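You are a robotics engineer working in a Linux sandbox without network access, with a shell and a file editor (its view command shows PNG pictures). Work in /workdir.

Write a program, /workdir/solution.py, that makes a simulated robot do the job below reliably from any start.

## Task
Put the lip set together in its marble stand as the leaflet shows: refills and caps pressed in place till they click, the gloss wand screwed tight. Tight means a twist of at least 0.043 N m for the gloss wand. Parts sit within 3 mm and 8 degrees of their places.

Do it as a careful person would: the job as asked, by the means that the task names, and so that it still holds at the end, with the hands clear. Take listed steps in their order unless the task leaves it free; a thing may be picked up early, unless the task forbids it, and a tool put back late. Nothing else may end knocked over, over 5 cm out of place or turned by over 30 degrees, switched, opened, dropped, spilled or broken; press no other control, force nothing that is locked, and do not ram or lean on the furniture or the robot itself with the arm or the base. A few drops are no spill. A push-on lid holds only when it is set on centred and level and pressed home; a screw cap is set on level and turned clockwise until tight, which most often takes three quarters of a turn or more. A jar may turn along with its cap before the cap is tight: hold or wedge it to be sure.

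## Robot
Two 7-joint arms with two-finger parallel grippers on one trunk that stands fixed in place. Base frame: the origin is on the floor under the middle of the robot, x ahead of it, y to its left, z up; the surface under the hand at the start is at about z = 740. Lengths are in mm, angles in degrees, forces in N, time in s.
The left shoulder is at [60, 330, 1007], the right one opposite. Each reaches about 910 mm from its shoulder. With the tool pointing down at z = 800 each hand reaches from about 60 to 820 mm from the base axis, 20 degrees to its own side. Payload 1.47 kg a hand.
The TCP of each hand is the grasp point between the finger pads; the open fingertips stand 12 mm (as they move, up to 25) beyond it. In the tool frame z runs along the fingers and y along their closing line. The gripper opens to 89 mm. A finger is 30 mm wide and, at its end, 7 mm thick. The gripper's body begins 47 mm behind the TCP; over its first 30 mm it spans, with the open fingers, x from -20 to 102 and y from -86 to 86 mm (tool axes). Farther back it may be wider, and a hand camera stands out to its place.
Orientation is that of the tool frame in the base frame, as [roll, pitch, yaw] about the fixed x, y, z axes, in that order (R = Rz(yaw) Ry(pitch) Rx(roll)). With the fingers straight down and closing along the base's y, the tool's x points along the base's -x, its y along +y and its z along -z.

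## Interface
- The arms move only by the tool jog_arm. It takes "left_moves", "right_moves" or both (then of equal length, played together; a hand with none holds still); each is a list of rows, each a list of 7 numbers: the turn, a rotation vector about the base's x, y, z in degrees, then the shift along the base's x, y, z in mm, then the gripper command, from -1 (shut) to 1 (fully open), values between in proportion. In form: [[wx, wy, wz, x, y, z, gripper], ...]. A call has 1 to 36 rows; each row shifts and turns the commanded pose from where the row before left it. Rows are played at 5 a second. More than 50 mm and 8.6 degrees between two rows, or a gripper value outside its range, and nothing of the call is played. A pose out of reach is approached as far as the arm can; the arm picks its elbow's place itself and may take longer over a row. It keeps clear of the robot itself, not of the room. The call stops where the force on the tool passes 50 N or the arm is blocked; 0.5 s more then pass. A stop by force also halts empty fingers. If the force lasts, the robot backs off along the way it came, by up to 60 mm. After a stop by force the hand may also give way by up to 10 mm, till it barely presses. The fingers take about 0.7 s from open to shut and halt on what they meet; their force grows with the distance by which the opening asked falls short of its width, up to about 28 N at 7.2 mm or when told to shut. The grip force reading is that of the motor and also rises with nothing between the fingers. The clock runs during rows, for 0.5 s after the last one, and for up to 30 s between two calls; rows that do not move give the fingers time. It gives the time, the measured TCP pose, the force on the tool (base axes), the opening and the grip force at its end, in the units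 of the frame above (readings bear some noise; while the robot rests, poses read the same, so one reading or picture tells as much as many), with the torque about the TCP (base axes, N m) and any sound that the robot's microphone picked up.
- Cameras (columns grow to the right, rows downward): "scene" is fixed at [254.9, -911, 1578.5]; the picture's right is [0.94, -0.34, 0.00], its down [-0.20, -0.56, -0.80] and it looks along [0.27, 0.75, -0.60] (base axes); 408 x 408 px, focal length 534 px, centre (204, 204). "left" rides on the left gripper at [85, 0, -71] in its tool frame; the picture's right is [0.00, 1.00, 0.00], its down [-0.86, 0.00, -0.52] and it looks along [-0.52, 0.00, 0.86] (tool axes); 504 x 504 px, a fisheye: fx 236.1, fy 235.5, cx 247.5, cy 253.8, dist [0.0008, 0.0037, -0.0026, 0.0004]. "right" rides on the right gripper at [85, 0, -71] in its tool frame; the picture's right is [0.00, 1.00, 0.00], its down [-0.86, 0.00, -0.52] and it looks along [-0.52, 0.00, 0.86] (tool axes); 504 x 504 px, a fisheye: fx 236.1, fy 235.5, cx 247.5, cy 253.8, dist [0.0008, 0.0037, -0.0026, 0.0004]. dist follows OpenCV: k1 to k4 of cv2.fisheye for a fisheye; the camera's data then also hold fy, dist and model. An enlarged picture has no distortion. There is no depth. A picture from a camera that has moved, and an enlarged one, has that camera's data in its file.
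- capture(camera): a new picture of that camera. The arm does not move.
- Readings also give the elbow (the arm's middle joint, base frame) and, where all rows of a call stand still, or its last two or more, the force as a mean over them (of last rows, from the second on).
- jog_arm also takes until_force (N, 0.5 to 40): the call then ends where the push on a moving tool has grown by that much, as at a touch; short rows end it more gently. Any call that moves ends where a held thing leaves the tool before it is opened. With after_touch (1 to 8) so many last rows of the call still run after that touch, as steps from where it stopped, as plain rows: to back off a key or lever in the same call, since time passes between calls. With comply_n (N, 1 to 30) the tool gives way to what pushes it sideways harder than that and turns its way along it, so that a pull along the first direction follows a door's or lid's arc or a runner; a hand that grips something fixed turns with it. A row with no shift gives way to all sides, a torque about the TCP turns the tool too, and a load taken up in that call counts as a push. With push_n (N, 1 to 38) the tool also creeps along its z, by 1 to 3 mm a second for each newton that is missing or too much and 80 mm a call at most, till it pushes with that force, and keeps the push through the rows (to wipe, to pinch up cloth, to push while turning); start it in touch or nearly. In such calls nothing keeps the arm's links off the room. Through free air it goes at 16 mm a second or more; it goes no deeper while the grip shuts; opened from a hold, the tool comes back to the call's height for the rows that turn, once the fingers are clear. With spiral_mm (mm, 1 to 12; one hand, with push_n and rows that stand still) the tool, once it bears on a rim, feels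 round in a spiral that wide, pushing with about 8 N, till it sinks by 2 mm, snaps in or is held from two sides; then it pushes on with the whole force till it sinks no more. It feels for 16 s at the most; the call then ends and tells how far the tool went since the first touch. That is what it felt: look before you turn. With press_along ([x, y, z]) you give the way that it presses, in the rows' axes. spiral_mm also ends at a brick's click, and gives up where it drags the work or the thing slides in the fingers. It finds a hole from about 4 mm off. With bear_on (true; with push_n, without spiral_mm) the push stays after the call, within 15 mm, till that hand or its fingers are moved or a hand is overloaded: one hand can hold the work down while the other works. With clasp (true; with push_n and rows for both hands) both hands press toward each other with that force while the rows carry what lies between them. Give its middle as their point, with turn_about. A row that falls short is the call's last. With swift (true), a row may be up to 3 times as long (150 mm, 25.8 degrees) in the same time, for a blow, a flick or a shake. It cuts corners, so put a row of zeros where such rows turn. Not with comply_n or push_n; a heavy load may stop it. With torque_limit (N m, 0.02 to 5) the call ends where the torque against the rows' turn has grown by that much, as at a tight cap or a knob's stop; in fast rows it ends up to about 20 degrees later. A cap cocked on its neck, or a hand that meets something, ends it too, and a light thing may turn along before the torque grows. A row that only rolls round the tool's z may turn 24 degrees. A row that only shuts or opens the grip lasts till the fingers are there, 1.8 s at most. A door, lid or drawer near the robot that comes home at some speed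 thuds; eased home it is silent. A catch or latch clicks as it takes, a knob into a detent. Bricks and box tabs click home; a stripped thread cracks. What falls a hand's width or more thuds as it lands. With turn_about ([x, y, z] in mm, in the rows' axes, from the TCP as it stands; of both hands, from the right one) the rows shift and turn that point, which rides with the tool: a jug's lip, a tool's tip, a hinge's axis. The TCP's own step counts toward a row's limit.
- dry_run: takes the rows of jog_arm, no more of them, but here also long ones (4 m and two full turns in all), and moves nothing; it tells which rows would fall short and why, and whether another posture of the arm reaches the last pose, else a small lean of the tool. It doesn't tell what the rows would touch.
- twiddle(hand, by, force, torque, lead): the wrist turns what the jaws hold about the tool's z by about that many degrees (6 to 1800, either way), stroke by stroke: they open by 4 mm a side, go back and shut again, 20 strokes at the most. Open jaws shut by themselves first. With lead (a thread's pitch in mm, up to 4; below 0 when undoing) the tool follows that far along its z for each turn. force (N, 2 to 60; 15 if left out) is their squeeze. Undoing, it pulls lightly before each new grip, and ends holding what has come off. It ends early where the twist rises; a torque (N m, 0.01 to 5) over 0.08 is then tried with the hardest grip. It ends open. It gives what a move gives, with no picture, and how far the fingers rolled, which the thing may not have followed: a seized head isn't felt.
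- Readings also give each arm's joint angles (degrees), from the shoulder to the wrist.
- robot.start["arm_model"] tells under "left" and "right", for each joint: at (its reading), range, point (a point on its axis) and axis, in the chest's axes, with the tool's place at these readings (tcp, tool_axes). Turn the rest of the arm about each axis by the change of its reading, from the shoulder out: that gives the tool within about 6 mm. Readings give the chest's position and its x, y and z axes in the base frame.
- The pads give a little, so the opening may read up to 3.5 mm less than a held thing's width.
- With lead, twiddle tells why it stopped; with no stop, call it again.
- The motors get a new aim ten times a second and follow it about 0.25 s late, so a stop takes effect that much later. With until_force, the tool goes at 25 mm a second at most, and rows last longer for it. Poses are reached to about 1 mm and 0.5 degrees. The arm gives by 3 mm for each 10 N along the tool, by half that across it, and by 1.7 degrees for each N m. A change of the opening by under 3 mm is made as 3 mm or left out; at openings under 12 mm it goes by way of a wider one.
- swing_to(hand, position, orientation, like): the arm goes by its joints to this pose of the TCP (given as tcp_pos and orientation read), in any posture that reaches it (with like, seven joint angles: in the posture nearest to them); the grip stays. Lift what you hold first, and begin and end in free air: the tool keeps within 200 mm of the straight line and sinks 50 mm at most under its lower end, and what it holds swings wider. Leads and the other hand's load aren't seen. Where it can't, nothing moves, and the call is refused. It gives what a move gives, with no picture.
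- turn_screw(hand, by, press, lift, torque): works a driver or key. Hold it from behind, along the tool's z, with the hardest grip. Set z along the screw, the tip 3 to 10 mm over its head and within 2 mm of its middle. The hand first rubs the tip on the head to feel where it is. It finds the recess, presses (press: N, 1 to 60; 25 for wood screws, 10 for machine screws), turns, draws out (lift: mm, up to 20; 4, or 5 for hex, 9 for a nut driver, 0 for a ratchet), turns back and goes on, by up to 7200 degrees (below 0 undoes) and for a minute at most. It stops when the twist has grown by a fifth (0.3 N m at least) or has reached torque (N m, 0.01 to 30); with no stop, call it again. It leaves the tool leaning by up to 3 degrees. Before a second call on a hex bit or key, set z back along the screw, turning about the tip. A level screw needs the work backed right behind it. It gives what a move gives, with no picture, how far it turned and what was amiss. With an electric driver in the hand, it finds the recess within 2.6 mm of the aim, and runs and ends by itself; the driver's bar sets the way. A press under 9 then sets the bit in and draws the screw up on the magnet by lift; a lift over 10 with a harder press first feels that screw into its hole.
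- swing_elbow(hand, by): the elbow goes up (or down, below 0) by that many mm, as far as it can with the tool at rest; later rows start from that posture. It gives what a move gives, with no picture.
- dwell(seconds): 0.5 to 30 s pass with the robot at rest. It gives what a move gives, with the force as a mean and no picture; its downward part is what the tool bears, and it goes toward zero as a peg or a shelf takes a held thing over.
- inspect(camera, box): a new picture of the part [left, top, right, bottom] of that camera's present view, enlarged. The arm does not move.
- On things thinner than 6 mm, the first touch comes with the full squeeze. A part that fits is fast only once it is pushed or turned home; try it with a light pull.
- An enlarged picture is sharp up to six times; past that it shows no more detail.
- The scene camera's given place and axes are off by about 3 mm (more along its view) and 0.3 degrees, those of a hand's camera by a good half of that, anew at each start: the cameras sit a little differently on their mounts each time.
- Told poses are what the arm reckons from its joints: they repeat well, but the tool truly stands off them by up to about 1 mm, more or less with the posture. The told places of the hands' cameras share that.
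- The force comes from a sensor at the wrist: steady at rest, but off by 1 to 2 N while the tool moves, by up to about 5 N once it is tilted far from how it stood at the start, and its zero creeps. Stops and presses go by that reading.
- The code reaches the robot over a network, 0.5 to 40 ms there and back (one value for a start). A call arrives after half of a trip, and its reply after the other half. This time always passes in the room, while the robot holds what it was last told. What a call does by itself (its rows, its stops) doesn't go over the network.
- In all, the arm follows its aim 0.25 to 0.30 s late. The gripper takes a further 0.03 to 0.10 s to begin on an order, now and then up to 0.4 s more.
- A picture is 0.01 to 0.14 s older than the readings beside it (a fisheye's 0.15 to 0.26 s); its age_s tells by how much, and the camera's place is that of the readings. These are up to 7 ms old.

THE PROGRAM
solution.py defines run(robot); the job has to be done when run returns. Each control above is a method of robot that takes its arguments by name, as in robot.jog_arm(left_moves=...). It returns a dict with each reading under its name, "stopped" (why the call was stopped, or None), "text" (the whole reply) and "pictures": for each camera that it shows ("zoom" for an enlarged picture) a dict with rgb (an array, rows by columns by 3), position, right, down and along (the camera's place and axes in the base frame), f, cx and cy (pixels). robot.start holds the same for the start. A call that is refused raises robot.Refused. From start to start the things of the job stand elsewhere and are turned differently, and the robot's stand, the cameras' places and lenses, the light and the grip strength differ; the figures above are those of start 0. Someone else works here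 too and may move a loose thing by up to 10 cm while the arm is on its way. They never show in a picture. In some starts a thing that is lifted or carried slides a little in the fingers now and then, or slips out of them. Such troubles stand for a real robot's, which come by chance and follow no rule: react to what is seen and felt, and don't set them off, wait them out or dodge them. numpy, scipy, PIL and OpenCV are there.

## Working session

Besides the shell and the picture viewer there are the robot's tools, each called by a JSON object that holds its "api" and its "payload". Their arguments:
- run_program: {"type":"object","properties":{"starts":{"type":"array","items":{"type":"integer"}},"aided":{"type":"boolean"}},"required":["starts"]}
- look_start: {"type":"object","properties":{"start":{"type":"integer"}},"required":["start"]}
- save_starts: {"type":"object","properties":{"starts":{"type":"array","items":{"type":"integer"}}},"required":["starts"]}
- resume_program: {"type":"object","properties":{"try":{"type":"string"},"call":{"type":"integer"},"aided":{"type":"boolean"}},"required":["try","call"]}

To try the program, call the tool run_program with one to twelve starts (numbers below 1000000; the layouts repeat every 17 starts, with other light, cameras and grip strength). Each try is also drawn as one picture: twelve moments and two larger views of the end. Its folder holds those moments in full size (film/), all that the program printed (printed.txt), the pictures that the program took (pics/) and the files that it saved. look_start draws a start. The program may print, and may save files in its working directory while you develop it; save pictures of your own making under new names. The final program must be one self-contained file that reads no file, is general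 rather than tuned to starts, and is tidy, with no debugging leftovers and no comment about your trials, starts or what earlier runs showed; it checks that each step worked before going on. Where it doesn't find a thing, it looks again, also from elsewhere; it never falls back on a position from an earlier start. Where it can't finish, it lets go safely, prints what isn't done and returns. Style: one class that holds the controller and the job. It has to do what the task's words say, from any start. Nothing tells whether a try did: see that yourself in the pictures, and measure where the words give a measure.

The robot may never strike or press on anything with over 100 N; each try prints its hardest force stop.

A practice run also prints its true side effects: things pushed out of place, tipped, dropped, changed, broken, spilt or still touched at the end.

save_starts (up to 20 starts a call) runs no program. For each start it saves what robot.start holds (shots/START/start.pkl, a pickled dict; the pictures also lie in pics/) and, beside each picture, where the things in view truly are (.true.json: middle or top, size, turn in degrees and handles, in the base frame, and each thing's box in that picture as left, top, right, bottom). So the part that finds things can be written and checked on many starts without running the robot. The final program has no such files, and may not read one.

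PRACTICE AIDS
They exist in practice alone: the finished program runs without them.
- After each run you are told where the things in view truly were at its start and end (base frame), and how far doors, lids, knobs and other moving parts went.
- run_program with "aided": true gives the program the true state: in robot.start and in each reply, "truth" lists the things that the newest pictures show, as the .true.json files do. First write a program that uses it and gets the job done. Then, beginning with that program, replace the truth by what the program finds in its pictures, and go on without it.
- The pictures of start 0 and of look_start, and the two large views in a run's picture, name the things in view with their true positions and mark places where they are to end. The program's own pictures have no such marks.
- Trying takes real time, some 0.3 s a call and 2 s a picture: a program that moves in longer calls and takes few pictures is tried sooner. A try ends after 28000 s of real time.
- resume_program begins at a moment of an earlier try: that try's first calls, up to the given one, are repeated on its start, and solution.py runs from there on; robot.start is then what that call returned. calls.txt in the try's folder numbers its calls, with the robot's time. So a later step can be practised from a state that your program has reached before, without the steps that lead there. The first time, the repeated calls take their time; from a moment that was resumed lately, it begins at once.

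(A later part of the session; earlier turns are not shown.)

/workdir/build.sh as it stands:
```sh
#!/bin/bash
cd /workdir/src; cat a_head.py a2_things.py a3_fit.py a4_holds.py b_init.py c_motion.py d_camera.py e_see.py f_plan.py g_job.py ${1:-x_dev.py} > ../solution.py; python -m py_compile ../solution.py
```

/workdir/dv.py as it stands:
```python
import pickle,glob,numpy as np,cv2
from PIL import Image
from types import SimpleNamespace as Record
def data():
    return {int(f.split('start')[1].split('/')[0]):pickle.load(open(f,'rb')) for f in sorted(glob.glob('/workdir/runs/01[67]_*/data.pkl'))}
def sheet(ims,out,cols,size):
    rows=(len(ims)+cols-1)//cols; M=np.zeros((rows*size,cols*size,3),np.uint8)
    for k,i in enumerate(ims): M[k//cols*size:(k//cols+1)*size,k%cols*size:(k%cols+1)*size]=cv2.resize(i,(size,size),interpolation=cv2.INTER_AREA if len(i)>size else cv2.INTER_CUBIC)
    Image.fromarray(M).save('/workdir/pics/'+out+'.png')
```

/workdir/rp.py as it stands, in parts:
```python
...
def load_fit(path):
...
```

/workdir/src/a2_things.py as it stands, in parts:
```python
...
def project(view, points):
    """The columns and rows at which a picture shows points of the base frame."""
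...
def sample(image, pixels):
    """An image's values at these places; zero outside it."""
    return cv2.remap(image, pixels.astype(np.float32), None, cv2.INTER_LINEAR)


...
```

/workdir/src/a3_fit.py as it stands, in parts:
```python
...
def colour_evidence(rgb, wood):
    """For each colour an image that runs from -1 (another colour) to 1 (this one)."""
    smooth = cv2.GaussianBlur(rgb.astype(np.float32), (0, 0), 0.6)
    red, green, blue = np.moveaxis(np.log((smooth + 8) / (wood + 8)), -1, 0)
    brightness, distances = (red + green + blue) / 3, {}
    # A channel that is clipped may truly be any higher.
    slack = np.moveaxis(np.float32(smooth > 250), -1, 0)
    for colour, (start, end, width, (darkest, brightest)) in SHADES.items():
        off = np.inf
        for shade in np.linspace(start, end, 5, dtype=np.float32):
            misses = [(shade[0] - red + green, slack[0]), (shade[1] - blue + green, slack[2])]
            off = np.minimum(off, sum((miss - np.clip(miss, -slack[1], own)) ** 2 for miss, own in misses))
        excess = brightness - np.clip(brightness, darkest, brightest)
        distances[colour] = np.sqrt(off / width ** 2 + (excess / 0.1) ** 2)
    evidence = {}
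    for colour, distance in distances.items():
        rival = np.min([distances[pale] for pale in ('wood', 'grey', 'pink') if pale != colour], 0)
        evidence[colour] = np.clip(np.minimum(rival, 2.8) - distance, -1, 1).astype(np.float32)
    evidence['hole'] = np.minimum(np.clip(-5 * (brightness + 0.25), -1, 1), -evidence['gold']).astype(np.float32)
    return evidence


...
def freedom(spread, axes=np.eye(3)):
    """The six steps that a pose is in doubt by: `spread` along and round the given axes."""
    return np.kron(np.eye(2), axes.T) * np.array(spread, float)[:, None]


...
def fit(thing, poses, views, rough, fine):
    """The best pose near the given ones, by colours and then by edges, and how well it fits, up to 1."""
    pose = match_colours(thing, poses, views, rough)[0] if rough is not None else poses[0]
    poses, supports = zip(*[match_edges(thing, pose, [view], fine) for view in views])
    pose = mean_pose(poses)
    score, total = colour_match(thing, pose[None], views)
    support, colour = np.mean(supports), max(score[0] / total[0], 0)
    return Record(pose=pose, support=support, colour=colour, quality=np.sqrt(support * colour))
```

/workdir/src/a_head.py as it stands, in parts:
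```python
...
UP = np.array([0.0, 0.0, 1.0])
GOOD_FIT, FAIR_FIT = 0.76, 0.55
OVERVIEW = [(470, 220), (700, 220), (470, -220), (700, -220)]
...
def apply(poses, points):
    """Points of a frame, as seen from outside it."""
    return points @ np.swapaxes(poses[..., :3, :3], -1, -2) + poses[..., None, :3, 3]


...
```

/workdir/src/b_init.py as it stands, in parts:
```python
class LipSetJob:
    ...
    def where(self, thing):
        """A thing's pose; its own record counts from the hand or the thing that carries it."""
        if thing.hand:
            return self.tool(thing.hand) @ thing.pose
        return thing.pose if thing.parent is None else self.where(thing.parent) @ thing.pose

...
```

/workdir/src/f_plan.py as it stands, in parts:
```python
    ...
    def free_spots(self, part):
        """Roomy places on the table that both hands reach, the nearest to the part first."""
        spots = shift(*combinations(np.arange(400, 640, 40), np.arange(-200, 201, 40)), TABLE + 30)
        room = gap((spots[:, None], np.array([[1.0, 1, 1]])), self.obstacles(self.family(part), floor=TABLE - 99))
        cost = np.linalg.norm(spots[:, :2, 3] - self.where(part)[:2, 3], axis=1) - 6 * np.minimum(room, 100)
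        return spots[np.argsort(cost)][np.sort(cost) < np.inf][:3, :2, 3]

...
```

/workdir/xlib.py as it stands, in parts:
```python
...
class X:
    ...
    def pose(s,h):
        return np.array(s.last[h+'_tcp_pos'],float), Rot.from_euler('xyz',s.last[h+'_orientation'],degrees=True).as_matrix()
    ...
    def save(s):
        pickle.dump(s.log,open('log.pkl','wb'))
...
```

```bash
cd /workdir; cat src/g_job.py src/x_dev.py src/z_run.py; cat rp.py t_re.py off.py t_plan.py
```

```text
    # Handling

    def hover(self, hand, tool, level):
        """The tool pose raised till the whole hand is above a level."""
        return self.lifted(hand, tool, max(level - lowest(hand_boxes(20), tool), 0))

    def free_opening(self, part, tool):
        """How wide the fingers can stand round a part."""
        obstacles = self.obstacles(without=self.family(part))
        return next((part.how.width + extra for extra in (20, 14)
                     if self.room(tool[None], part.how.width + extra, obstacles)[0] > 1), part.how.width + 8)

    def take(self, part, plan):
        """Grips a part, looking at it again on the way down. False if it is not in the hand after that."""
        hand = plan.hand
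        if not self.travel(hand, self.hover(hand, self.where(part) @ plan.hold, OVERHEAD + 28)):
            return False
        self.set_opening(hand, self.free_opening(part, self.where(part) @ plan.hold))
        if not self.refit(hand, part):
            return False
        top = highest(part.boxes, self.where(part)) + 4
        near = self.hover(hand, self.where(part) @ plan.hold, top)
        if self.slide(hand, near, 5, until_force=6) and self.refit(hand, part):
            tool = self.where(part) @ plan.hold
            if (self.settle(hand, shift(z=near[2, 3] - tool[2, 3]) @ tool)
                    and self.rise(hand, tool[2, 3] - near[2, 3], step=3, until_force=5)):
                pose = self.where(part)
                self.set_opening(hand, 0)
                if abs(self.opening(hand) - part.how.width + 1) < 3.5:
                    self.note(part, pose, hand=hand)
                    part.pose = squared(part, part.pose)
                    return True
                self.set_opening(hand, self.free_opening(part, tool))
        self.slide(hand, near)
        return False

    def still_held(self, part):
        """False, and a note of where it fell, if the part has left the fingers."""
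        if part.hand and self.opening(part.hand) < part.how.width - 5:
            self.note(part, self.resting_poses(part, middle(part, self.where(part))[:2])[-1])
        return bool(part.hand)

    def let_go(self, part, pose):
        """Opens the fingers round a part that comes to rest at this pose, and lifts the hand clear."""
        hand = part.hand
        self.set_opening(hand, self.free_opening(part, self.tool(hand)))
        self.note(part, pose, self.bearer(part, pose))
        self.rise(hand, max(highest(part.boxes, pose) + 8 - lowest(finger_boxes(20), self.tool(hand)), 10), step=8)

    def lookout(self, part, goal, berth):
        """The tool pose from which the camera sees both the held part and its berth."""
        around = self.family(self.base_of(berth.parent)) if berth.parent else []
        level = max([TABLE] + [highest(thing.boxes, self.where(thing)) for thing in around]) + 14
        tool = goal @ inv(part.pose)
        tool = self.lifted(part.hand, tool, level - lowest(part.boxes, goal))
        sight = unit((tool @ self.cameras[part.hand].mount)[:3, 3] - goal[:3, 3])
        if berth.parent and sight[2] > 0.92:
            tool = shift(*-40 * unit(tool[:2, 2])) @ tool
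        return tool

    def follow_up(self, hand, thing):
        """Finds a thing that has been moved, without moving the hand."""
        before = thing.pose
        for pose in self.guesses(thing, [self.picture(hand)])[:2]:
            thing.pose = pose
            if self.recognise(thing, [self.close_up(hand, thing, 15)]):
                return True
        thing.pose = before
        return False

    def deliver(self, part, berth):
        """Carries the held part to a berth and sets it in. Gives the pose that it rests at there, or None."""
        hand = part.hand
        for _ in range(5):
            choice = self.easiest_goal(part, berth)
            if choice is None:
                break
            arrived = self.carry(hand, self.lookout(part, self.poses_at(berth)[choice], berth))
            if not self.still_held(part):
                break
            if not arrived:
                continue
            self.refit(hand, part)
            if berth.parent and not self.refit(hand, berth.parent):
                if self.follow_up(hand, self.base_of(berth.parent)):
                    continue
                break
            goal = self.poses_at(berth)[choice]
            if self.insert(part, goal, berth):
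                return goal
            if not self.still_held(part):
                break
        return None

    def insert(self, part, goal, berth):
        """Lowers the held part onto its goal, feeling for the way in if it meets a rim."""
        hand, how = part.hand, part.how
        tool, short = goal @ inv(part.pose), self.shortfall(part, goal, berth)
        entry, rest = (how.entry, max(short, how.loose)) if berth.parent else (0, short)
        above = shift(z=self.aim[hand][2, 3] - tool[2, 3]) @ tool
        if not (self.slide(hand, above, 10) and self.slide(hand, shift(z=entry + 8) @ tool, 4, until_force=5)
                and self.settle(hand, shift(z=entry + 4) @ tool)):
            return False
        self.rise(hand, (short or -1.5) - entry - 4, step=1.5, until_force=5, comply_n=2)
        for way in ({'comply_n': 2}, {'spiral_mm': 3}, None):
            if not self.still_held(part):
                return False
            if self.tool(hand)[2, 3] - tool[2, 3] < rest + 3.5:
                return True
            if way and berth.parent:
                self.push(hand, 8, **way)
        return False

    def push(self, hand, force, **options):
        self.follow(hand, np.array([self.aim[hand]] * 8), push_n=force, press_along=[0, 0, -1], **options)

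    def press(self, part):
        """Presses the held part down, harder step by step, till it clicks."""
        hand = part.hand
        limit = self.tool(hand)[2, 3] - part.how.loose - 4
        for force in (10, 14, 17, 20, 23, 26):
            if self.clicked() or self.tool(hand)[2, 3] < limit:
                break
            self.push(hand, force, comply_n=2)
        return self.clicked()

    def clicked(self):
        return any('snap' in sound or 'click' in sound for sound in self.sounds)

    def screw(self, part):
        """Turns the held wand clockwise till it is tight."""
        hand = part.hand
        if lean(self.tool(hand)) < 176:
            return False
        self.call('twiddle', hand=hand, by=900, force=15, torque=0.06, lead=2)
        self.aim[hand] = self.tool(hand)
        self.grip[hand] = 2 * self.opening(hand) / FULL_OPENING - 1
        return 'torque' in str(self.state['stopped'])

    def fasten(self, part, goal):
        if part.how.fastening is None:
            return True
        if self.shortfall(part, goal, self.seat(part)) > 0.5:
            return False
        return self.press(part) if part.how.fastening == 'press' else self.screw(part)

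    # The job

    def install(self, part):
        """Does one step of the leaflet, and takes it up again from whatever state a mishap leaves."""
        for _ in range(12):
            if not self.locate(part):
                return False
            start, seated = self.where(part), part.parent is self.taker(part)
            part.fast = seated and (part.fast or part.how.fastening is None)
            if part.fast:
                return True
            origin = Record(parent=part.parent, poses=part.pose[None], sunk=part.how.sunk * seated, drop=0)
            plan = self.plan(part, start, origin if seated else self.seat(part)) or self.plan_detour(part)
            self.sounds.clear()
            if plan is None or not self.take(part, plan):
                continue
            goal = self.where(part) if seated else self.deliver(part, plan.berth)
            if goal is not None and plan.berth.parent:
                part.fast = self.fasten(part, goal)
            if goal is None and part.hand:
                goal = self.deliver(part, origin)
            if part.hand:
                self.let_go(part, self.where(part) if goal is None else goal)
        return False

    def run(self):
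        self.take_stock()
        steps = list(SEATS)
        if self.locate(self.things['stand']):
            while steps and self.install(self.things[steps[0]]):
                steps.pop(0)
        for hand in HANDS:
            self.park(hand)
        if steps:
            print('Not done:', ', '.join(steps))


import time, pickle, traceback
from PIL import Image
np.set_printoptions(precision=1,suppress=True,linewidth=200)
LOG=open('log.txt','w'); DEPTH=[0]; SPY=[None]; FITS=[]
def log(*a): print('%5.0f %4d'%(SPY[0].t,SPY[0].n),'  '*DEPTH[0]+' '.join(str(x) for x in a),file=LOG,flush=True)
class Spy:
    def __init__(s,r): s.r=r; s.start=r.start; s.Refused=r.Refused; s.t=0; s.n=0; s.now=[]; s.known={}; s.last=r.start; s.pics=0; s.wait=0
    def __getattr__(s,k):
        def f(**a):
            s.n+=1; t0=time.time()
            try: rep=getattr(s.r,k)(**a)
            except s.r.Refused as e: log('REFUSED',k,str(e)[:150]); raise
            s.wait+=time.time()-t0
            if k in('capture','inspect'): s.now=rep.get('truth') or []; s.pics+=1
            elif k=='dry_run':
                bad=[(x,str(v)[:150]) for x,v in rep.items() if 'short' in x and v]
                if bad: log('DRY',bad)
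            else:
                s.t=rep.get('t',s.t); s.last=rep
                h=a.get('hand') or ('left' if 'left_moves' in a else 'right')
                opts={x:v for x,v in a.items() if x in('push_n','spiral_mm','torque_limit','comply_n')}
                extra={x:v for x,v in rep.items() if not x.startswith(('left','right','chest')) and x not in('t','text','truth','pictures','taken') and not x.startswith('stopped')}
                if rep.get('stopped') or extra or opts: log('>',k,opts or '',rep[h+'_tcp_pos'],'F',rep[h+'_force'],'T',rep[h+'_wrist_torque'],'w',rep[h+'_width'],str(rep['stopped'] or '').split('): ')[-1][:60],extra or '')
            return rep
        return f
def versus(j,th):
    if th.pose is None: return 'nowhere'
    P=j.where(th); c=middle(th,P); T=[t for t in SPY[0].now if th.kind in t['name'] and not(th.kind=='refill' and 'holder' in t['name'])]
    s='%s lean %.1f in %s'%(c,lean(P),th.hand or (th.parent and th.parent.name))
    if not T: return s
    t=min(T,key=lambda t:np.linalg.norm(t['centre']-c)); return s+' err %s tilt %s'%(c-t['centre'],t['tilt'])
def overlay(th,pose,views,name):
    ims=[]
    for v in views:
        im=v.rgb.copy(); p,_=visible_edges(th,pose,v)
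        for u in project(v,apply(pose,p)): cv2.circle(im,tuple(int(np.clip(round(a*16),-9999,99999)) for a in u),11,(0,255,0),-1,cv2.LINE_AA,4)
        ims.append(im)
    Image.fromarray(np.hstack(ims)).save(name,quality=88)
_fit=fit
def fit(thing,poses,views,rough,fine):
    r=_fit(thing,poses,views,rough,fine); FITS.append((r,views)); return r
def wrap(name,quiet=False):
    f=getattr(LipSetJob,name)
    def g(j,*a,**k):
        th=next((x for x in a if isinstance(x,Record) and hasattr(x,'kind')),None); label=name+' '+(th.name if th else '')+' '+' '.join(x for x in a if isinstance(x,str))
        if not quiet: log(label,'{')
        if name in('refit','recognise'): FITS.clear(); before=j.where(th); snap={n:(t.pose,t.parent and t.parent.name,t.hand,t.fast) for n,t in j.things.items()}
        DEPTH[0]+=not quiet; t0=time.process_time()
        try: r=f(j,*a,**k)
        finally: DEPTH[0]-=not quiet
        out=r if isinstance(r,(bool,np.bool_)) or r is None else ''
        if name in('refit','recognise'):
            best,views=max(FITS,key=lambda x:x[0].quality); tag='%04d_%s'%(SPY[0].n,th.name.replace(' ','_'))
            overlay(th,best.pose,views,'fit_%s.jpg'%tag)
            pickle.dump(dict(op=name,name=th.name,snap=snap,state={k:v for k,v in j.state.items() if k.startswith(('left','right'))},tabletop=j.tabletop>0,truth=SPY[0].now,views=[{k:v for k,v in vars(v).items() if k in('pose','focal','centre','fisheye','tool','opening','number','wood')} for v in views]),open('fit_%s.pkl'%tag,'wb'))
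            out='%s [%s] moved %s -> %s'%(r,' '.join('%.2f/%.2f'%(x.support,x.colour) for x,_ in FITS),middle(th,j.where(th))-middle(th,before),versus(j,th)); FITS.clear()
        if name.startswith('plan') and r: 
            T=j.where(th)@r.hold; out='%s cost %.0f pick tilt %.0f hold %s lean %.0f cpu %.1f'%(r.hand,r.cost,180-lean(T),r.hold[:3,3],180-lean(r.hold),time.process_time()-t0)
        if name=='guesses': out=[middle(th,p).round() for p in r]
        if name=='calibrate': c=j.cameras[a[0]]; out=(c.mount@c.correction@inv(c.mount))[:3,3]
        if name in('travel','carry','go_and_face','settle','still_held') and r: return r
        log('}' if not quiet else '',label,out); return r
    setattr(LipSetJob,name,g)
for n in 'install locate take deliver insert fasten plan_detour follow_up'.split(): wrap(n)
for n in 'calibrate guesses recognise refit plan travel carry go_and_face settle still_held let_go'.split(): wrap(n,True)
_dev=LipSetJob.develop
def develop(j,hand,view): view.number=SPY[0].n; view.wood=j.cameras[hand].wood; return _dev(j,hand,view)
LipSetJob.develop=develop
def run(robot):
    SPY[0]=Spy(robot); t0=time.time()
    try: LipSetJob(SPY[0]).run()
    except Exception: log(traceback.format_exc()); print(traceback.format_exc()[-300:])
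    log('END real %.0f wait %.0f cpu %.0f pics %d'%(time.time()-t0,SPY[0].wait,time.process_time(),SPY[0].pics))


def run(robot):
    LipSetJob(robot).run()
# replay of logged fits
from off import *
import os,re
def picture_files(run): return sorted(glob.glob(run+'/pics/*.png'),key=lambda f:int(os.path.basename(f).split('_')[0]))
def numbered(run):
    calls=[int(l.split()[0]) for l in open(run+'/calls.txt') if l.split()[-1] in('capture','inspect')]
    return dict(zip(calls,[f for f in picture_files(run) if not os.path.basename(f).startswith('000_')]))
def load_fit(path):
    d=pickle.load(open(path,'rb')); run=os.path.dirname(path); j=job(); j.state=d['state']; j.tabletop=d['tabletop'].astype(np.float32)
    for n,(P,par,h,f) in d['snap'].items(): t=j.things[n]; t.pose,t.parent,t.hand,t.fast=P,par and j.things[par],h,f
    V=[]
    for v in d['views']:
        v=Record(**v); v.rgb=np.array(Image.open(numbered(run)[v.number]).convert('RGB'))
        keep=dict(vars(v)); c=j.cameras['left']; c.wood=v.wood; j.develop('left',v); v.pose,v.tool,v.opening=keep['pose'],keep['tool'],keep['opening']; V.append(v)
    th=j.things[d['name']]; j.prepare(V,th); return j,th,V,d
from rp import *
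for run in sys.argv[1:]:
  for f in sorted(glob.glob(run+'/fit_*.pkl'))[:34]:
    j,th,V,d=load_fit(f); P=j.where(th)
    r=fit(th,P[None],V,None,freedom((1.5,1.5,1,.4,.4,2))); print(f.split('fit_')[1][:-4],d['op'][:3],'%.2f/%.2f'%(r.support,r.colour),end=' | ')
from dv import *
import time,sys
PARTS='a_head a2_things a3_fit a4_holds b_init c_motion d_camera e_see f_plan g_job'.split()
exec(''.join(open(f'/workdir/src/{f}.py').read() for f in PARTS))
np.set_printoptions(precision=2,suppress=True,linewidth=170)
def kind_of(t): return [k for k in('leaflet','stand','holder','refill','wand','tube','cap','case') if k in t['name']][0]
def true_pose(t,th):
    c=t['centre']
    if th.kind=='leaflet': return shift(c[0],c[1],TABLE)@turn(z=t['yaw'])@shift(y=-96)@turn(x=-36)
    if t['tilt']>45: return shift(c[0],c[1],740+th.boxes[1][:,0].max())@turn(z=t['yaw'])@turn(y=-90)@shift(z=-th.height/2)
    return shift(c[0],c[1],t['foot_top_z'][0])@turn(z=t['yaw'])
def job(d=None):
    j=LipSetJob(Record(start=pickle.load(open('/workdir/shots/7/start.pkl','rb'))))
    if d:
        for t,v,_ in d['log']:
            if t=='start':
                v=Record(**v); c=j.cameras[v.hand]; c.mount=inv(v.tool)@v.pose
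                x, y = combinations(np.arange(380, 640, 10), np.arange(60, 400, 10) * HANDS[v.hand])
                c.wood = np.median(sample(v.rgb, project(v, np.c_[x, y, 0 * x + TABLE])[None])[0], 0)
    return j
def dev(j,v):
    v=Record(**v); o=v.opening; j.develop(v.hand,v); v.opening=o; return v
def views(j,d,tag): return [dev(j,v) for t,v,_ in d['log'] if t==tag]
def mid(th,T): return apply(T,np.array([[0,0,th.height/2]]))[0]
def draw(v,th,T,im=None,col=(0,255,0),sc=1):
    im=cv2.resize(v.rgb,None,fx=sc,fy=sc,interpolation=cv2.INTER_CUBIC) if im is None else im
    p,_=visible_edges(th,T,v)
    for u in (project(v,apply(T,p))+.5)*sc-.5: cv2.circle(im,tuple(int(round(a*16)) for a in u),12,col,-1,cv2.LINE_AA,4)
    return im
FING=pose_from((0,0,0),[[0,1,0],[0,0,1],[1,0,0]])
def fingers(): return {int(f.split('start')[1][:3]):[v for _,v,_ in pickle.load(open(f,'rb'))] for f in sorted(glob.glob('/workdir/runs/018*/fing.pkl'))}
from off import *
import json
def world(s):
    j=LipSetJob(Record(start=pickle.load(open(f'/workdir/shots/{s}/start.pkl','rb'))))
    T={}
    for f in glob.glob(f'/workdir/shots/{s}/pics/*.true.json'):
        d=json.load(open(f)); d=d if isinstance(d,list) else d.get('things',d)
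        for t in d: T[(t['name'],tuple(t['centre']))]=t
    for t in T.values():
        k=kind_of(t); c=[a for a in j.things.values() if a.kind==k and a.pose is None]
        if c and k not in('refill','wand'): c[0].pose=true_pose(t,c[0])
    H=j.things['holder']
    if H.pose is not None:
        for n in STOCK: j.note(j.things[n],H.pose@shift(*STOCK[n]),H)
    return j
if __name__=='__main__':
  for s in map(int,sys.argv[1:]):
    j=world(s); line=[]; t0=time.time()
    for n in SEATS:
        p=j.things[n]
        if p.pose is None or j.things['stand'].pose is None: line.append(n+' unseen'); p.pose=None if j.things['stand'].pose is None else j.note(p,j.poses_at(j.seat(p))[0],j.taker(p)) or p.pose; continue
        r=j.plan(p,j.where(p),j.seat(p))
        line.append('%s %s'%(n[:1]+p.kind[:3],'%s%.0f/%.0f/%.0f'%(r.hand[0],r.cost,180-lean(j.where(p)@r.hold),180-lean(r.hold)) if r else 'NONE' if not j.plan_detour(p) else 'DETOUR'))
        j.note(p,j.poses_at(j.seat(p))[0],j.taker(p))
    print(s,'%.0fs'%(time.time()-t0),' | '.join(line),flush=True)
```

```bash
cd /workdir; ls runs/019_start7/ | head -80; cat > t_c2.py <<'EOF'
from rp import *
import dv
ims=[]
for f in sys.argv[1:]:
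    j,th,V,d=load_fit(f); P=j.where(th)
    r=fit(th,P[None],V,None,freedom((1.5,1.5,1,.4,.4,2))); P=r.pose
    v=V[0]; im=v.rgb.copy()
    pts,ar,col=th.surface; p=apply(P,pts); a=ar@P[:3,:3].T; s=v.pose[:3,3]-p; dist=np.linalg.norm(s,axis=1); px=project(v,p)
    w=np.maximum((a*s).sum(1),0)/dist*(dist<sample(v.unclaimed,px[None])[0])
    e=np.array([sample(v.evidence[c],u[None,None])[0,0] for c,u in zip(col,px)])
    print(f[-28:],'%.2f/%.2f'%(r.support,r.colour),{c:(round(float(w[col==c].sum())),round(float((w*e)[col==c].sum()/(w[col==c].sum()+1e-6)),2)) for c in set(col)})
    for u,ww,ee in zip(px,w,e):
        if ww>0: cv2.circle(im,tuple(int(x) for x in u),max(1,int(np.sqrt(ww/w.max())*4)),(int(127-127*ee),int(127+127*ee),0),-1)
    ims.append(cv2.resize(im,(400,400)))
Image.fromarray(np.vstack([np.hstack(ims[i:i+4]) for i in range(0,len(ims),4)])).save('pics/m1.png')
EOF

```

```text
calls.txt
film
film.png
fit_0028_stand.jpg
fit_0028_stand.pkl
fit_0035_black_case.jpg
fit_0035_black_case.pkl
fit_0039_black_case.jpg
fit_0039_black_case.pkl
fit_0042_black_case.jpg
fit_0042_black_case.pkl
fit_0053_black_case.jpg
fit_0053_black_case.pkl
fit_0055_stand.jpg
fit_0055_stand.pkl
fit_0076_black_case.jpg
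fit_0076_black_case.pkl
fit_0076_stand.jpg
fit_0076_stand.pkl
fit_0082_pink_case.jpg
fit_0082_pink_case.pkl
fit_0086_pink_case.jpg
fit_0086_pink_case.pkl
fit_0089_pink_case.jpg
fit_0089_pink_case.pkl
fit_0100_pink_case.jpg
fit_0100_pink_case.pkl
fit_0102_stand.jpg
fit_0102_stand.pkl
fit_0123_pink_case.jpg
fit_0123_pink_case.pkl
fit_0123_stand.jpg
fit_0123_stand.pkl
fit_0130_tube.jpg
fit_0130_tube.pkl
fit_0134_tube.jpg
fit_0134_tube.pkl
fit_0137_tube.jpg
fit_0137_tube.pkl
fit_0146_tube.jpg
fit_0146_tube.pkl
fit_0148_stand.jpg
fit_0148_stand.pkl
fit_0169_stand.jpg
fit_0169_stand.pkl
fit_0169_tube.jpg
fit_0169_tube.pkl
fit_0179_holder.jpg
fit_0179_holder.pkl
fit_0179_red_refill.jpg
fit_0179_red_refill.pkl
fit_0183_red_refill.jpg
fit_0183_red_refill.pkl
fit_0196_holder.jpg
fit_0196_holder.pkl
fit_0196_red_refill.jpg
fit_0196_red_refill.pkl
fit_0200_red_refill.jpg
fit_0200_red_refill.pkl
fit_0203_red_refill.jpg
fit_0203_red_refill.pkl
fit_0214_red_refill.jpg
fit_0214_red_refill.pkl
fit_0216_black_case.jpg
fit_0216_black_case.pkl
fit_0240_red_refill.jpg
fit_0240_red_refill.pkl
fit_0240_stand.jpg
fit_0240_stand.pkl
fit_0250_holder.jpg
fit_0250_holder.pkl
fit_0250_plum_refill.jpg
fit_0250_plum_refill.pkl
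fit_0254_plum_refill.jpg
fit_0254_plum_refill.pkl
fit_0257_plum_refill.jpg
fit_0257_plum_refill.pkl
fit_0266_plum_refill.jpg
fit_0266_plum_refill.pkl
fit_0268_pink_case.jpg
```

```bash
cd /workdir; R=runs/019_start7; python t_c2.py $R/fit_0028_stand.pkl $R/fit_0035_black_case.pkl $R/fit_0076_black_case.pkl $R/fit_0123_pink_case.pkl $R/fit_0130_tube.pkl $R/fit_0146_tube.pkl $R/fit_0169_tube.pkl $R/fit_0179_red_refill.pkl $R/fit_0214_red_refill.pkl $R/fit_0216_black_case.pkl $R/fit_0250_plum_refill.pkl $R/fit_0268_pink_case.pkl
```

```text
19_start7/fit_0028_stand.pkl 0.83/0.81 {np.str_('hole'): (1548, 0.11), np.str_('grey'): (10050, 0.95)}
art7/fit_0035_black_case.pkl 0.94/0.72 {np.str_('hole'): (194, 0.34), np.str_('gold'): (205, 0.81), np.str_('black'): (621, 0.83)}
art7/fit_0076_black_case.pkl 0.93/0.48 {np.str_('hole'): (194, 0.5), np.str_('gold'): (204, 0.3), np.str_('black'): (434, 0.16)}
tart7/fit_0123_pink_case.pkl 0.96/0.45 {np.str_('hole'): (194, 0.1), np.str_('gold'): (204, -0.07), np.str_('pink'): (434, 0.78)}
019_start7/fit_0130_tube.pkl 0.44/0.57 {np.str_('hole'): (92, -0.84), np.str_('orange'): (688, 0.84), np.str_('grey'): (67, 0.81)}
019_start7/fit_0146_tube.pkl 0.86/0.57 {np.str_('hole'): (0, 0.0), np.str_('orange'): (135, 0.79), np.str_('grey'): (10, -1.0)}
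019_start7/fit_0169_tube.pkl 0.82/0.42 {np.str_('hole'): (92, -0.64), np.str_('orange'): (499, 0.56), np.str_('grey'): (68, 0.61)}
art7/fit_0179_red_refill.pkl 0.92/0.53 {np.str_('red'): (382, 0.54), np.str_('gold'): (125, 0.34)}
art7/fit_0214_red_refill.pkl 0.87/0.84 {np.str_('red'): (328, 0.77), np.str_('gold'): (104, 1.0)}
art7/fit_0216_black_case.pkl 0.98/0.18 {np.str_('hole'): (237, 0.25), np.str_('gold'): (165, 0.56), np.str_('black'): (311, -0.14)}
rt7/fit_0250_plum_refill.pkl 0.94/0.55 {np.str_('gold'): (125, 0.61), np.str_('plum'): (384, 0.5)}
tart7/fit_0268_pink_case.pkl 0.96/0.23 {np.str_('hole'): (214, 0.13), np.str_('gold'): (212, -0.18), np.str_('pink'): (432, 0.49)}
```

View /workdir/pics/m1.png

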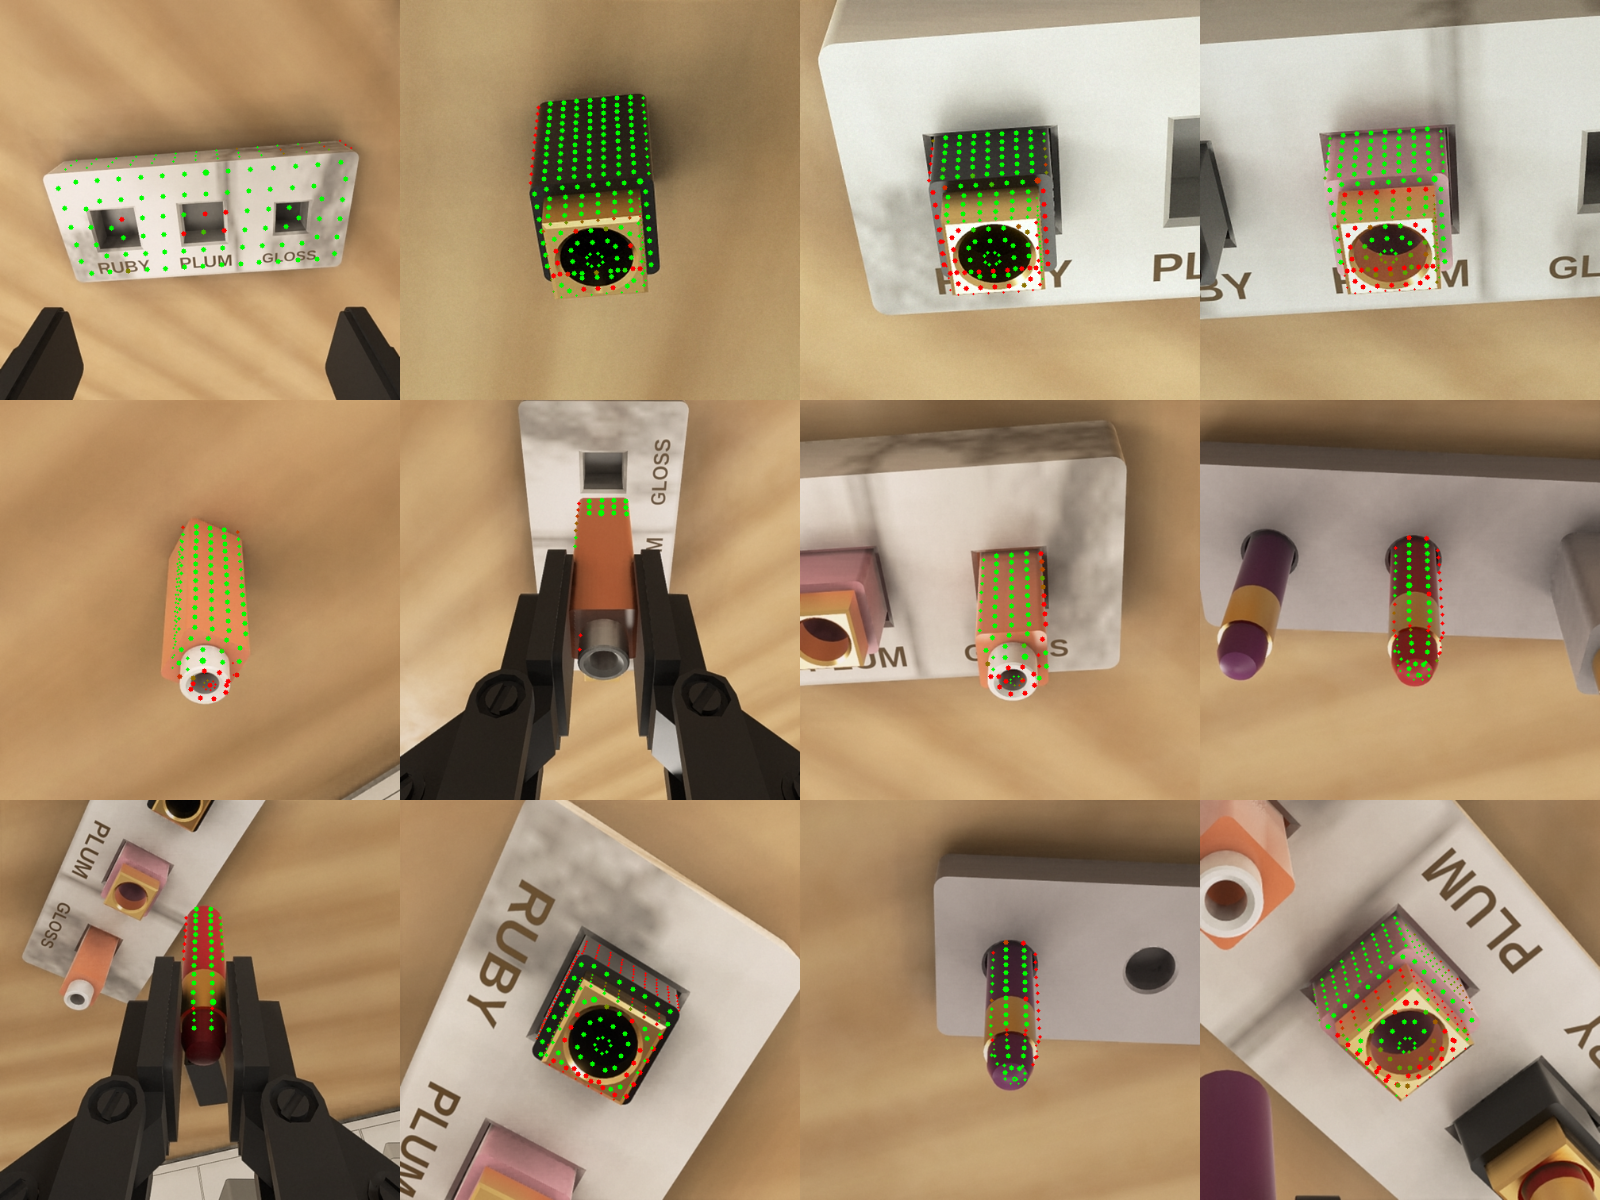

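```bash
cd /workdir; python - <<'EOF'
import re
p='src/a3_fit.py'; s=open(p).read()
s=s.replace("""    evidence['hole'] = np.minimum(np.clip(-5 * (brightness + 0.25), -1, 1), -evidence['gold']).astype(np.float32)
""","""    # Gold may glint white, and a hole need not be dark.
    evidence['gold'] = np.maximum(evidence['gold'], np.clip(5 * (brightness - 0.5), -1, 0).astype(np.float32))
    evidence['hole'] = np.clip(-5 * (brightness + 0.25), -0.3, 1).astype(np.float32)
""")
s=s.replace("""    support, colour = np.mean(supports), max(score[0] / total[0], 0)
    return Record(pose=pose, support=support, colour=colour, quality=np.sqrt(support * colour))""","""    support, colour = np.mean(supports), score[0] / total[0]
    return Record(pose=pose, support=support, colour=colour, quality=support * (1 - (1 - colour) ** 2 / 2))""")
open(p,'w').write(s)
p='src/a_head.py'; s=open(p).read()
s=s.replace("GOOD_FIT, FAIR_FIT = 0.76, 0.55","GOOD_FIT, FAIR_FIT = 0.72, 0.55")
open(p,'w').write(s)
p='src/f_plan.py'; s=open(p).read()
s=s.replace("spots[np.argsort(cost)][np.sort(cost) < np.inf][:3, :2, 3]","spots[np.argsort(cost)[:3], :2, 3]")
open(p,'w').write(s)
EOF
python t_re.py runs/019_start7 runs/019_start1; ./build.sh
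```

```text
0028_stand rec 0.83/0.86 | 0035_black_case rec 0.94/0.78 | 0039_black_case ref 0.95/0.72 | 0042_black_case ref 0.94/0.89 | 0053_black_case ref 0.94/0.79 | 0055_stand ref 0.87/0.90 | 0076_black_case rec 0.93/0.57 | 0076_stand rec 0.82/0.91 | 0082_pink_case rec 0.96/0.63 | 0086_pink_case ref 0.98/0.59 | 0089_pink_case ref 0.96/0.71 | 0100_pink_case ref 0.95/0.58 | 0102_stand ref 0.86/0.90 | 0123_pink_case rec 0.96/0.55 | 0123_stand rec 0.82/0.99 | 0130_tube rec 0.44/0.64 | 0134_tube ref 0.89/0.62 | 0137_tube ref 0.87/0.61 | 0146_tube ref 0.86/0.57 | 0148_stand ref 0.88/0.89 | 0169_stand rec 0.82/0.96 | 0169_tube rec 0.82/0.50 | 0179_holder rec 0.84/0.98 | 0179_red_refill rec 0.92/0.54 | 0183_red_refill ref 0.88/0.38 | 0196_holder rec 0.84/0.98 | 0196_red_refill rec 0.92/0.60 | 0200_red_refill ref 0.84/0.64 | 0203_red_refill ref 0.81/0.73 | 0214_red_refill ref 0.87/0.84 | 0216_black_case ref 0.98/0.34 | 0240_red_refill rec 0.93/0.72 | 0240_stand rec 0.81/0.97 | 0250_holder rec 0.76/0.96 | 0028_stand rec 0.79/0.87 | 0035_black_case rec 0.90/0.63 | 0039_black_case ref 0.83/0.72 | 0042_black_case ref 0.94/0.86 | 0053_black_case ref 0.98/0.82 | 0055_stand ref 0.69/0.51 | 0077_black_case rec 0.95/0.57 | 0077_stand rec 0.70/0.31 | 0097_pink_case rec 0.49/0.55 | 0103_pink_case rec 0.46/0.34 | 0109_pink_case rec 0.54/0.66 | 0129_pink_case rec 0.52/0.41 | 0135_pink_case rec 0.51/0.43 | 0141_pink_case rec 0.54/0.59 | 
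```

{"api": "run_program", "payload": {"starts": [1,2,3,4,5,7], "aided": true}}

```text
start 1: the program ran to its end; ended at 1089 s after 834 calls; force stops 0; side effects: none; picture: runs/020_start1/film.png
truly, at the start (base frame, mm): marble lipstick stand middle [436.0, -58.0, 753.0], turned 131.0 degrees; lipstick case middle [669.0, 357.0, 762.0], turned -45.0 degrees; lipstick case middle [583.0, 255.0, 762.0], turned 95.0 degrees; lip gloss tube middle [595.0, -5.0, 772.0], turned 93.0 degrees; lipstick refill middle [681.0, -241.0, 778.0], turned -117.0 degrees; square lipstick cap middle [652.0, 176.0, 752.0], turned 179.0 degrees; lipstick refill middle [701.0, -202.0, 778.0], turned -117.0 degrees; square lipstick cap middle [591.0, 364.0, 752.0], turned 91.0 degrees; gloss wand middle [656.0, -291.0, 799.0], turned -117.0 degrees; refill holder middle [678.0, -249.0, 771.0], turned -117.0 degrees
truly, at the end (base frame, mm): marble lipstick stand middle [436.0, -58.0, 753.0], turned 131.0 degrees; lipstick case middle [470.0, -97.0, 770.0], turned -139.0 degrees; lipstick case middle [436.0, -58.0, 770.0], turned 41.0 degrees; lip gloss tube middle [402.0, -19.0, 780.0], turned 41.0 degrees; lipstick refill middle [470.0, -97.0, 790.0], turned -60.0 degrees; square lipstick cap middle [517.0, 101.0, 752.0], turned 134.0 degrees; lipstick refill middle [436.0, -58.0, 790.0], turned -46.0 degrees; square lipstick cap middle [591.0, 364.0, 752.0], turned 91.0 degrees; gloss wand middle [655.0, -292.0, 799.0], turned -116.0 degrees
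Not done: black cap, pink cap, wand

start 2: the program ran to its end; ended at 1161 s after 843 calls; force stops 0; side effects: none; picture: runs/020_start2/film.png
truly, at the start (base frame, mm): marble lipstick stand middle [736.0, -222.0, 753.0], turned -83.0 degrees; lipstick case middle [502.0, -103.0, 762.0], turned -104.0 degrees; lipstick case middle [575.0, 63.0, 762.0], turned 14.0 degrees; lip gloss tube middle [562.0, 137.0, 772.0], turned 63.0 degrees; lipstick refill middle [518.0, -259.0, 778.0], turned -54.0 degrees; square lipstick cap middle [701.0, -36.0, 752.0], turned 177.0 degrees; lipstick refill middle [492.0, -224.0, 778.0], turned -54.0 degrees; square lipstick cap middle [568.0, -61.0, 752.0], turned -145.0 degrees; gloss wand middle [551.0, -304.0, 799.0], turned -54.0 degrees; refill holder middle [523.0, -266.0, 771.0], turned -54.0 degrees
truly, at the end (base frame, mm): marble lipstick stand middle [731.0, -225.0, 753.0], turned -82.0 degrees; lipstick case middle [724.0, -174.0, 770.0], turned -82.0 degrees; lipstick case middle [732.0, -225.0, 770.0], turned 8.0 degrees; lip gloss tube middle [738.0, -277.0, 780.0], turned 8.0 degrees; lipstick refill middle [724.0, -174.0, 790.0], turned 18.0 degrees; square lipstick cap middle [591.0, -158.0, 752.0], turned 92.0 degrees; lipstick refill middle [732.0, -225.0, 790.0], turned -126.0 degrees; square lipstick cap middle [568.0, -61.0, 752.0], turned -145.0 degrees; gloss wand middle [550.0, -305.0, 799.0], turned -53.0 degrees; refill holder middle [521.0, -266.0, 771.0], turned -53.0 degrees
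Not done: black cap, pink cap, wand

start 3: the program ran to its end; ended at 943 s after 686 calls; force stops 0; side effects: none; picture: runs/020_start3/film.png
truly, at the start (base frame, mm): marble lipstick stand middle [639.0, 45.0, 753.0], turned 158.0 degrees; lipstick case middle [543.0, 254.0, 762.0], turned -39.0 degrees; lipstick case middle [455.0, 13.0, 762.0], turned -100.0 degrees; lip gloss tube middle [658.0, -284.0, 772.0], turned 48.0 degrees; lipstick refill middle [514.0, -249.0, 778.0], turned -128.0 degrees; square lipstick cap middle [759.0, 155.0, 752.0], turned -27.0 degrees; lipstick refill middle [541.0, -214.0, 778.0], turned -128.0 degrees; square lipstick cap middle [583.0, 163.0, 752.0], turned -89.0 degrees; gloss wand middle [480.0, -293.0, 799.0], turned -128.0 degrees; refill holder middle [510.0, -255.0, 771.0], turned -128.0 degrees
truly, at the end (base frame, mm): marble lipstick stand middle [637.0, 46.0, 753.0], turned 158.0 degrees; lipstick case middle [686.0, 27.0, 770.0], turned -112.0 degrees; lipstick case middle [638.0, 46.0, 770.0], turned 158.0 degrees; lip gloss tube middle [590.0, 66.0, 780.0], turned 68.0 degrees; lipstick refill middle [686.0, 27.0, 790.0], turned -143.0 degrees; square lipstick cap middle [759.0, 155.0, 752.0], turned -27.0 degrees; lipstick refill middle [638.0, 46.0, 790.0], turned 118.0 degrees; square lipstick cap middle [583.0, 163.0, 752.0], turned -89.0 degrees; gloss wand middle [480.0, -294.0, 799.0], turned -127.0 degrees; refill holder middle [509.0, -255.0, 771.0], turned -127.0 degrees
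Not done: plum refill, black cap, pink cap, wand

start 4: the program ran to its end; ended at 1442 s after 1151 calls; force stops 0; side effects: none; picture: runs/020_start4/film.png
truly, at the start (base frame, mm): marble lipstick stand middle [384.0, 65.0, 753.0], turned 25.0 degrees; lipstick case middle [485.0, 192.0, 762.0], turned -89.0 degrees; lipstick case middle [783.0, 398.0, 762.0], turned -76.0 degrees; lip gloss tube middle [676.0, 274.0, 772.0], turned -90.0 degrees; lipstick refill middle [643.0, -36.0, 778.0], turned -62.0 degrees; square lipstick cap middle [620.0, 317.0, 752.0], turned 130.0 degrees; lipstick refill middle [622.0, 3.0, 778.0], turned -62.0 degrees; square lipstick cap middle [497.0, 338.0, 752.0], turned 55.0 degrees; gloss wand middle [669.0, -85.0, 799.0], turned -62.0 degrees; refill holder middle [646.0, -43.0, 771.0], turned -62.0 degrees
truly, at the end (base frame, mm): marble lipstick stand middle [384.0, 65.0, 753.0], turned 25.0 degrees; lipstick case middle [337.0, 43.0, 770.0], turned -65.0 degrees; lipstick case middle [384.0, 65.0, 770.0], turned -155.0 degrees; lip gloss tube middle [431.0, 87.0, 780.0], turned -155.0 degrees; square lipstick cap middle [337.0, 43.0, 806.0], turned -155.0 degrees; lipstick refill middle [384.0, 65.0, 790.0], turned -53.0 degrees; square lipstick cap middle [409.0, 225.0, 752.0], turned 100.0 degrees; gloss wand middle [669.0, -85.0, 799.0], turned -62.0 degrees
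Not done: pink cap, wand

start 5: the program ran to its end; ended at 1335 s after 983 calls; force stops 0; side effects: none; picture: runs/020_start5/film.png
truly, at the start (base frame, mm): marble lipstick stand middle [570.0, 62.0, 753.0], turned 41.0 degrees; lipstick case middle [504.0, -110.0, 762.0], turned -75.0 degrees; lipstick case middle [574.0, 283.0, 762.0], turned 100.0 degrees; lip gloss tube middle [445.0, -233.0, 772.0], turned 48.0 degrees; lipstick refill middle [684.0, -216.0, 778.0], turned -109.0 degrees; square lipstick cap middle [755.0, 159.0, 752.0], turned -149.0 degrees; lipstick refill middle [698.0, -175.0, 778.0], turned -109.0 degrees; square lipstick cap middle [655.0, 262.0, 752.0], turned 136.0 degrees; gloss wand middle [666.0, -269.0, 799.0], turned -109.0 degrees; refill holder middle [682.0, -224.0, 771.0], turned -109.0 degrees
truly, at the end (base frame, mm): marble lipstick stand middle [571.0, 62.0, 753.0], turned 41.0 degrees; lipstick case middle [532.0, 28.0, 770.0], turned -49.0 degrees; lipstick case middle [571.0, 62.0, 770.0], turned 41.0 degrees; lip gloss tube middle [609.0, 96.0, 780.0], turned 41.0 degrees; lipstick refill middle [532.0, 28.0, 790.0], turned -79.0 degrees; square lipstick cap middle [509.0, 202.0, 752.0], turned -1.0 degrees; lipstick refill middle [571.0, 62.0, 790.0], turned -103.0 degrees; square lipstick cap middle [655.0, 262.0, 752.0], turned 136.0 degrees; gloss wand middle [666.0, -269.0, 799.0], turned -109.0 degrees
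Not done: black cap, pink cap, wand

start 7: the program ran to its end; ended at 962 s after 548 calls; force stops 0; side effects: none; picture: runs/020_start7/film.png
truly, at the start (base frame, mm): marble lipstick stand middle [490.0, 29.0, 753.0], turned -46.0 degrees; lipstick case middle [617.0, 165.0, 762.0], turned -164.0 degrees; lipstick case middle [599.0, 277.0, 762.0], turned 12.0 degrees; lip gloss tube middle [679.0, -128.0, 772.0], turned 24.0 degrees; lipstick refill middle [588.0, -258.0, 778.0], turned -113.0 degrees; square lipstick cap middle [665.0, 19.0, 752.0], turned 176.0 degrees; lipstick refill middle [605.0, -217.0, 778.0], turned -113.0 degrees; square lipstick cap middle [694.0, 254.0, 752.0], turned -174.0 degrees; gloss wand middle [567.0, -310.0, 799.0], turned -113.0 degrees; refill holder middle [585.0, -265.0, 771.0], turned -113.0 degrees
truly, at the end (base frame, mm): marble lipstick stand middle [484.0, 29.0, 753.0], turned -45.0 degrees; lipstick case middle [447.0, 66.0, 770.0], turned -135.0 degrees; lipstick case middle [484.0, 29.0, 770.0], turned -44.0 degrees; lip gloss tube middle [521.0, -8.0, 780.0], turned 45.0 degrees; lipstick refill middle [447.0, 66.0, 790.0], turned -39.0 degrees; square lipstick cap middle [479.0, 200.0, 752.0], turned 90.0 degrees; lipstick refill middle [484.0, 29.0, 790.0], turned -64.0 degrees; square lipstick cap middle [694.0, 254.0, 752.0], turned -174.0 degrees; gloss wand middle [567.0, -310.0, 799.0], turned -113.0 degrees
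Not done: black cap, pink cap, wand
```

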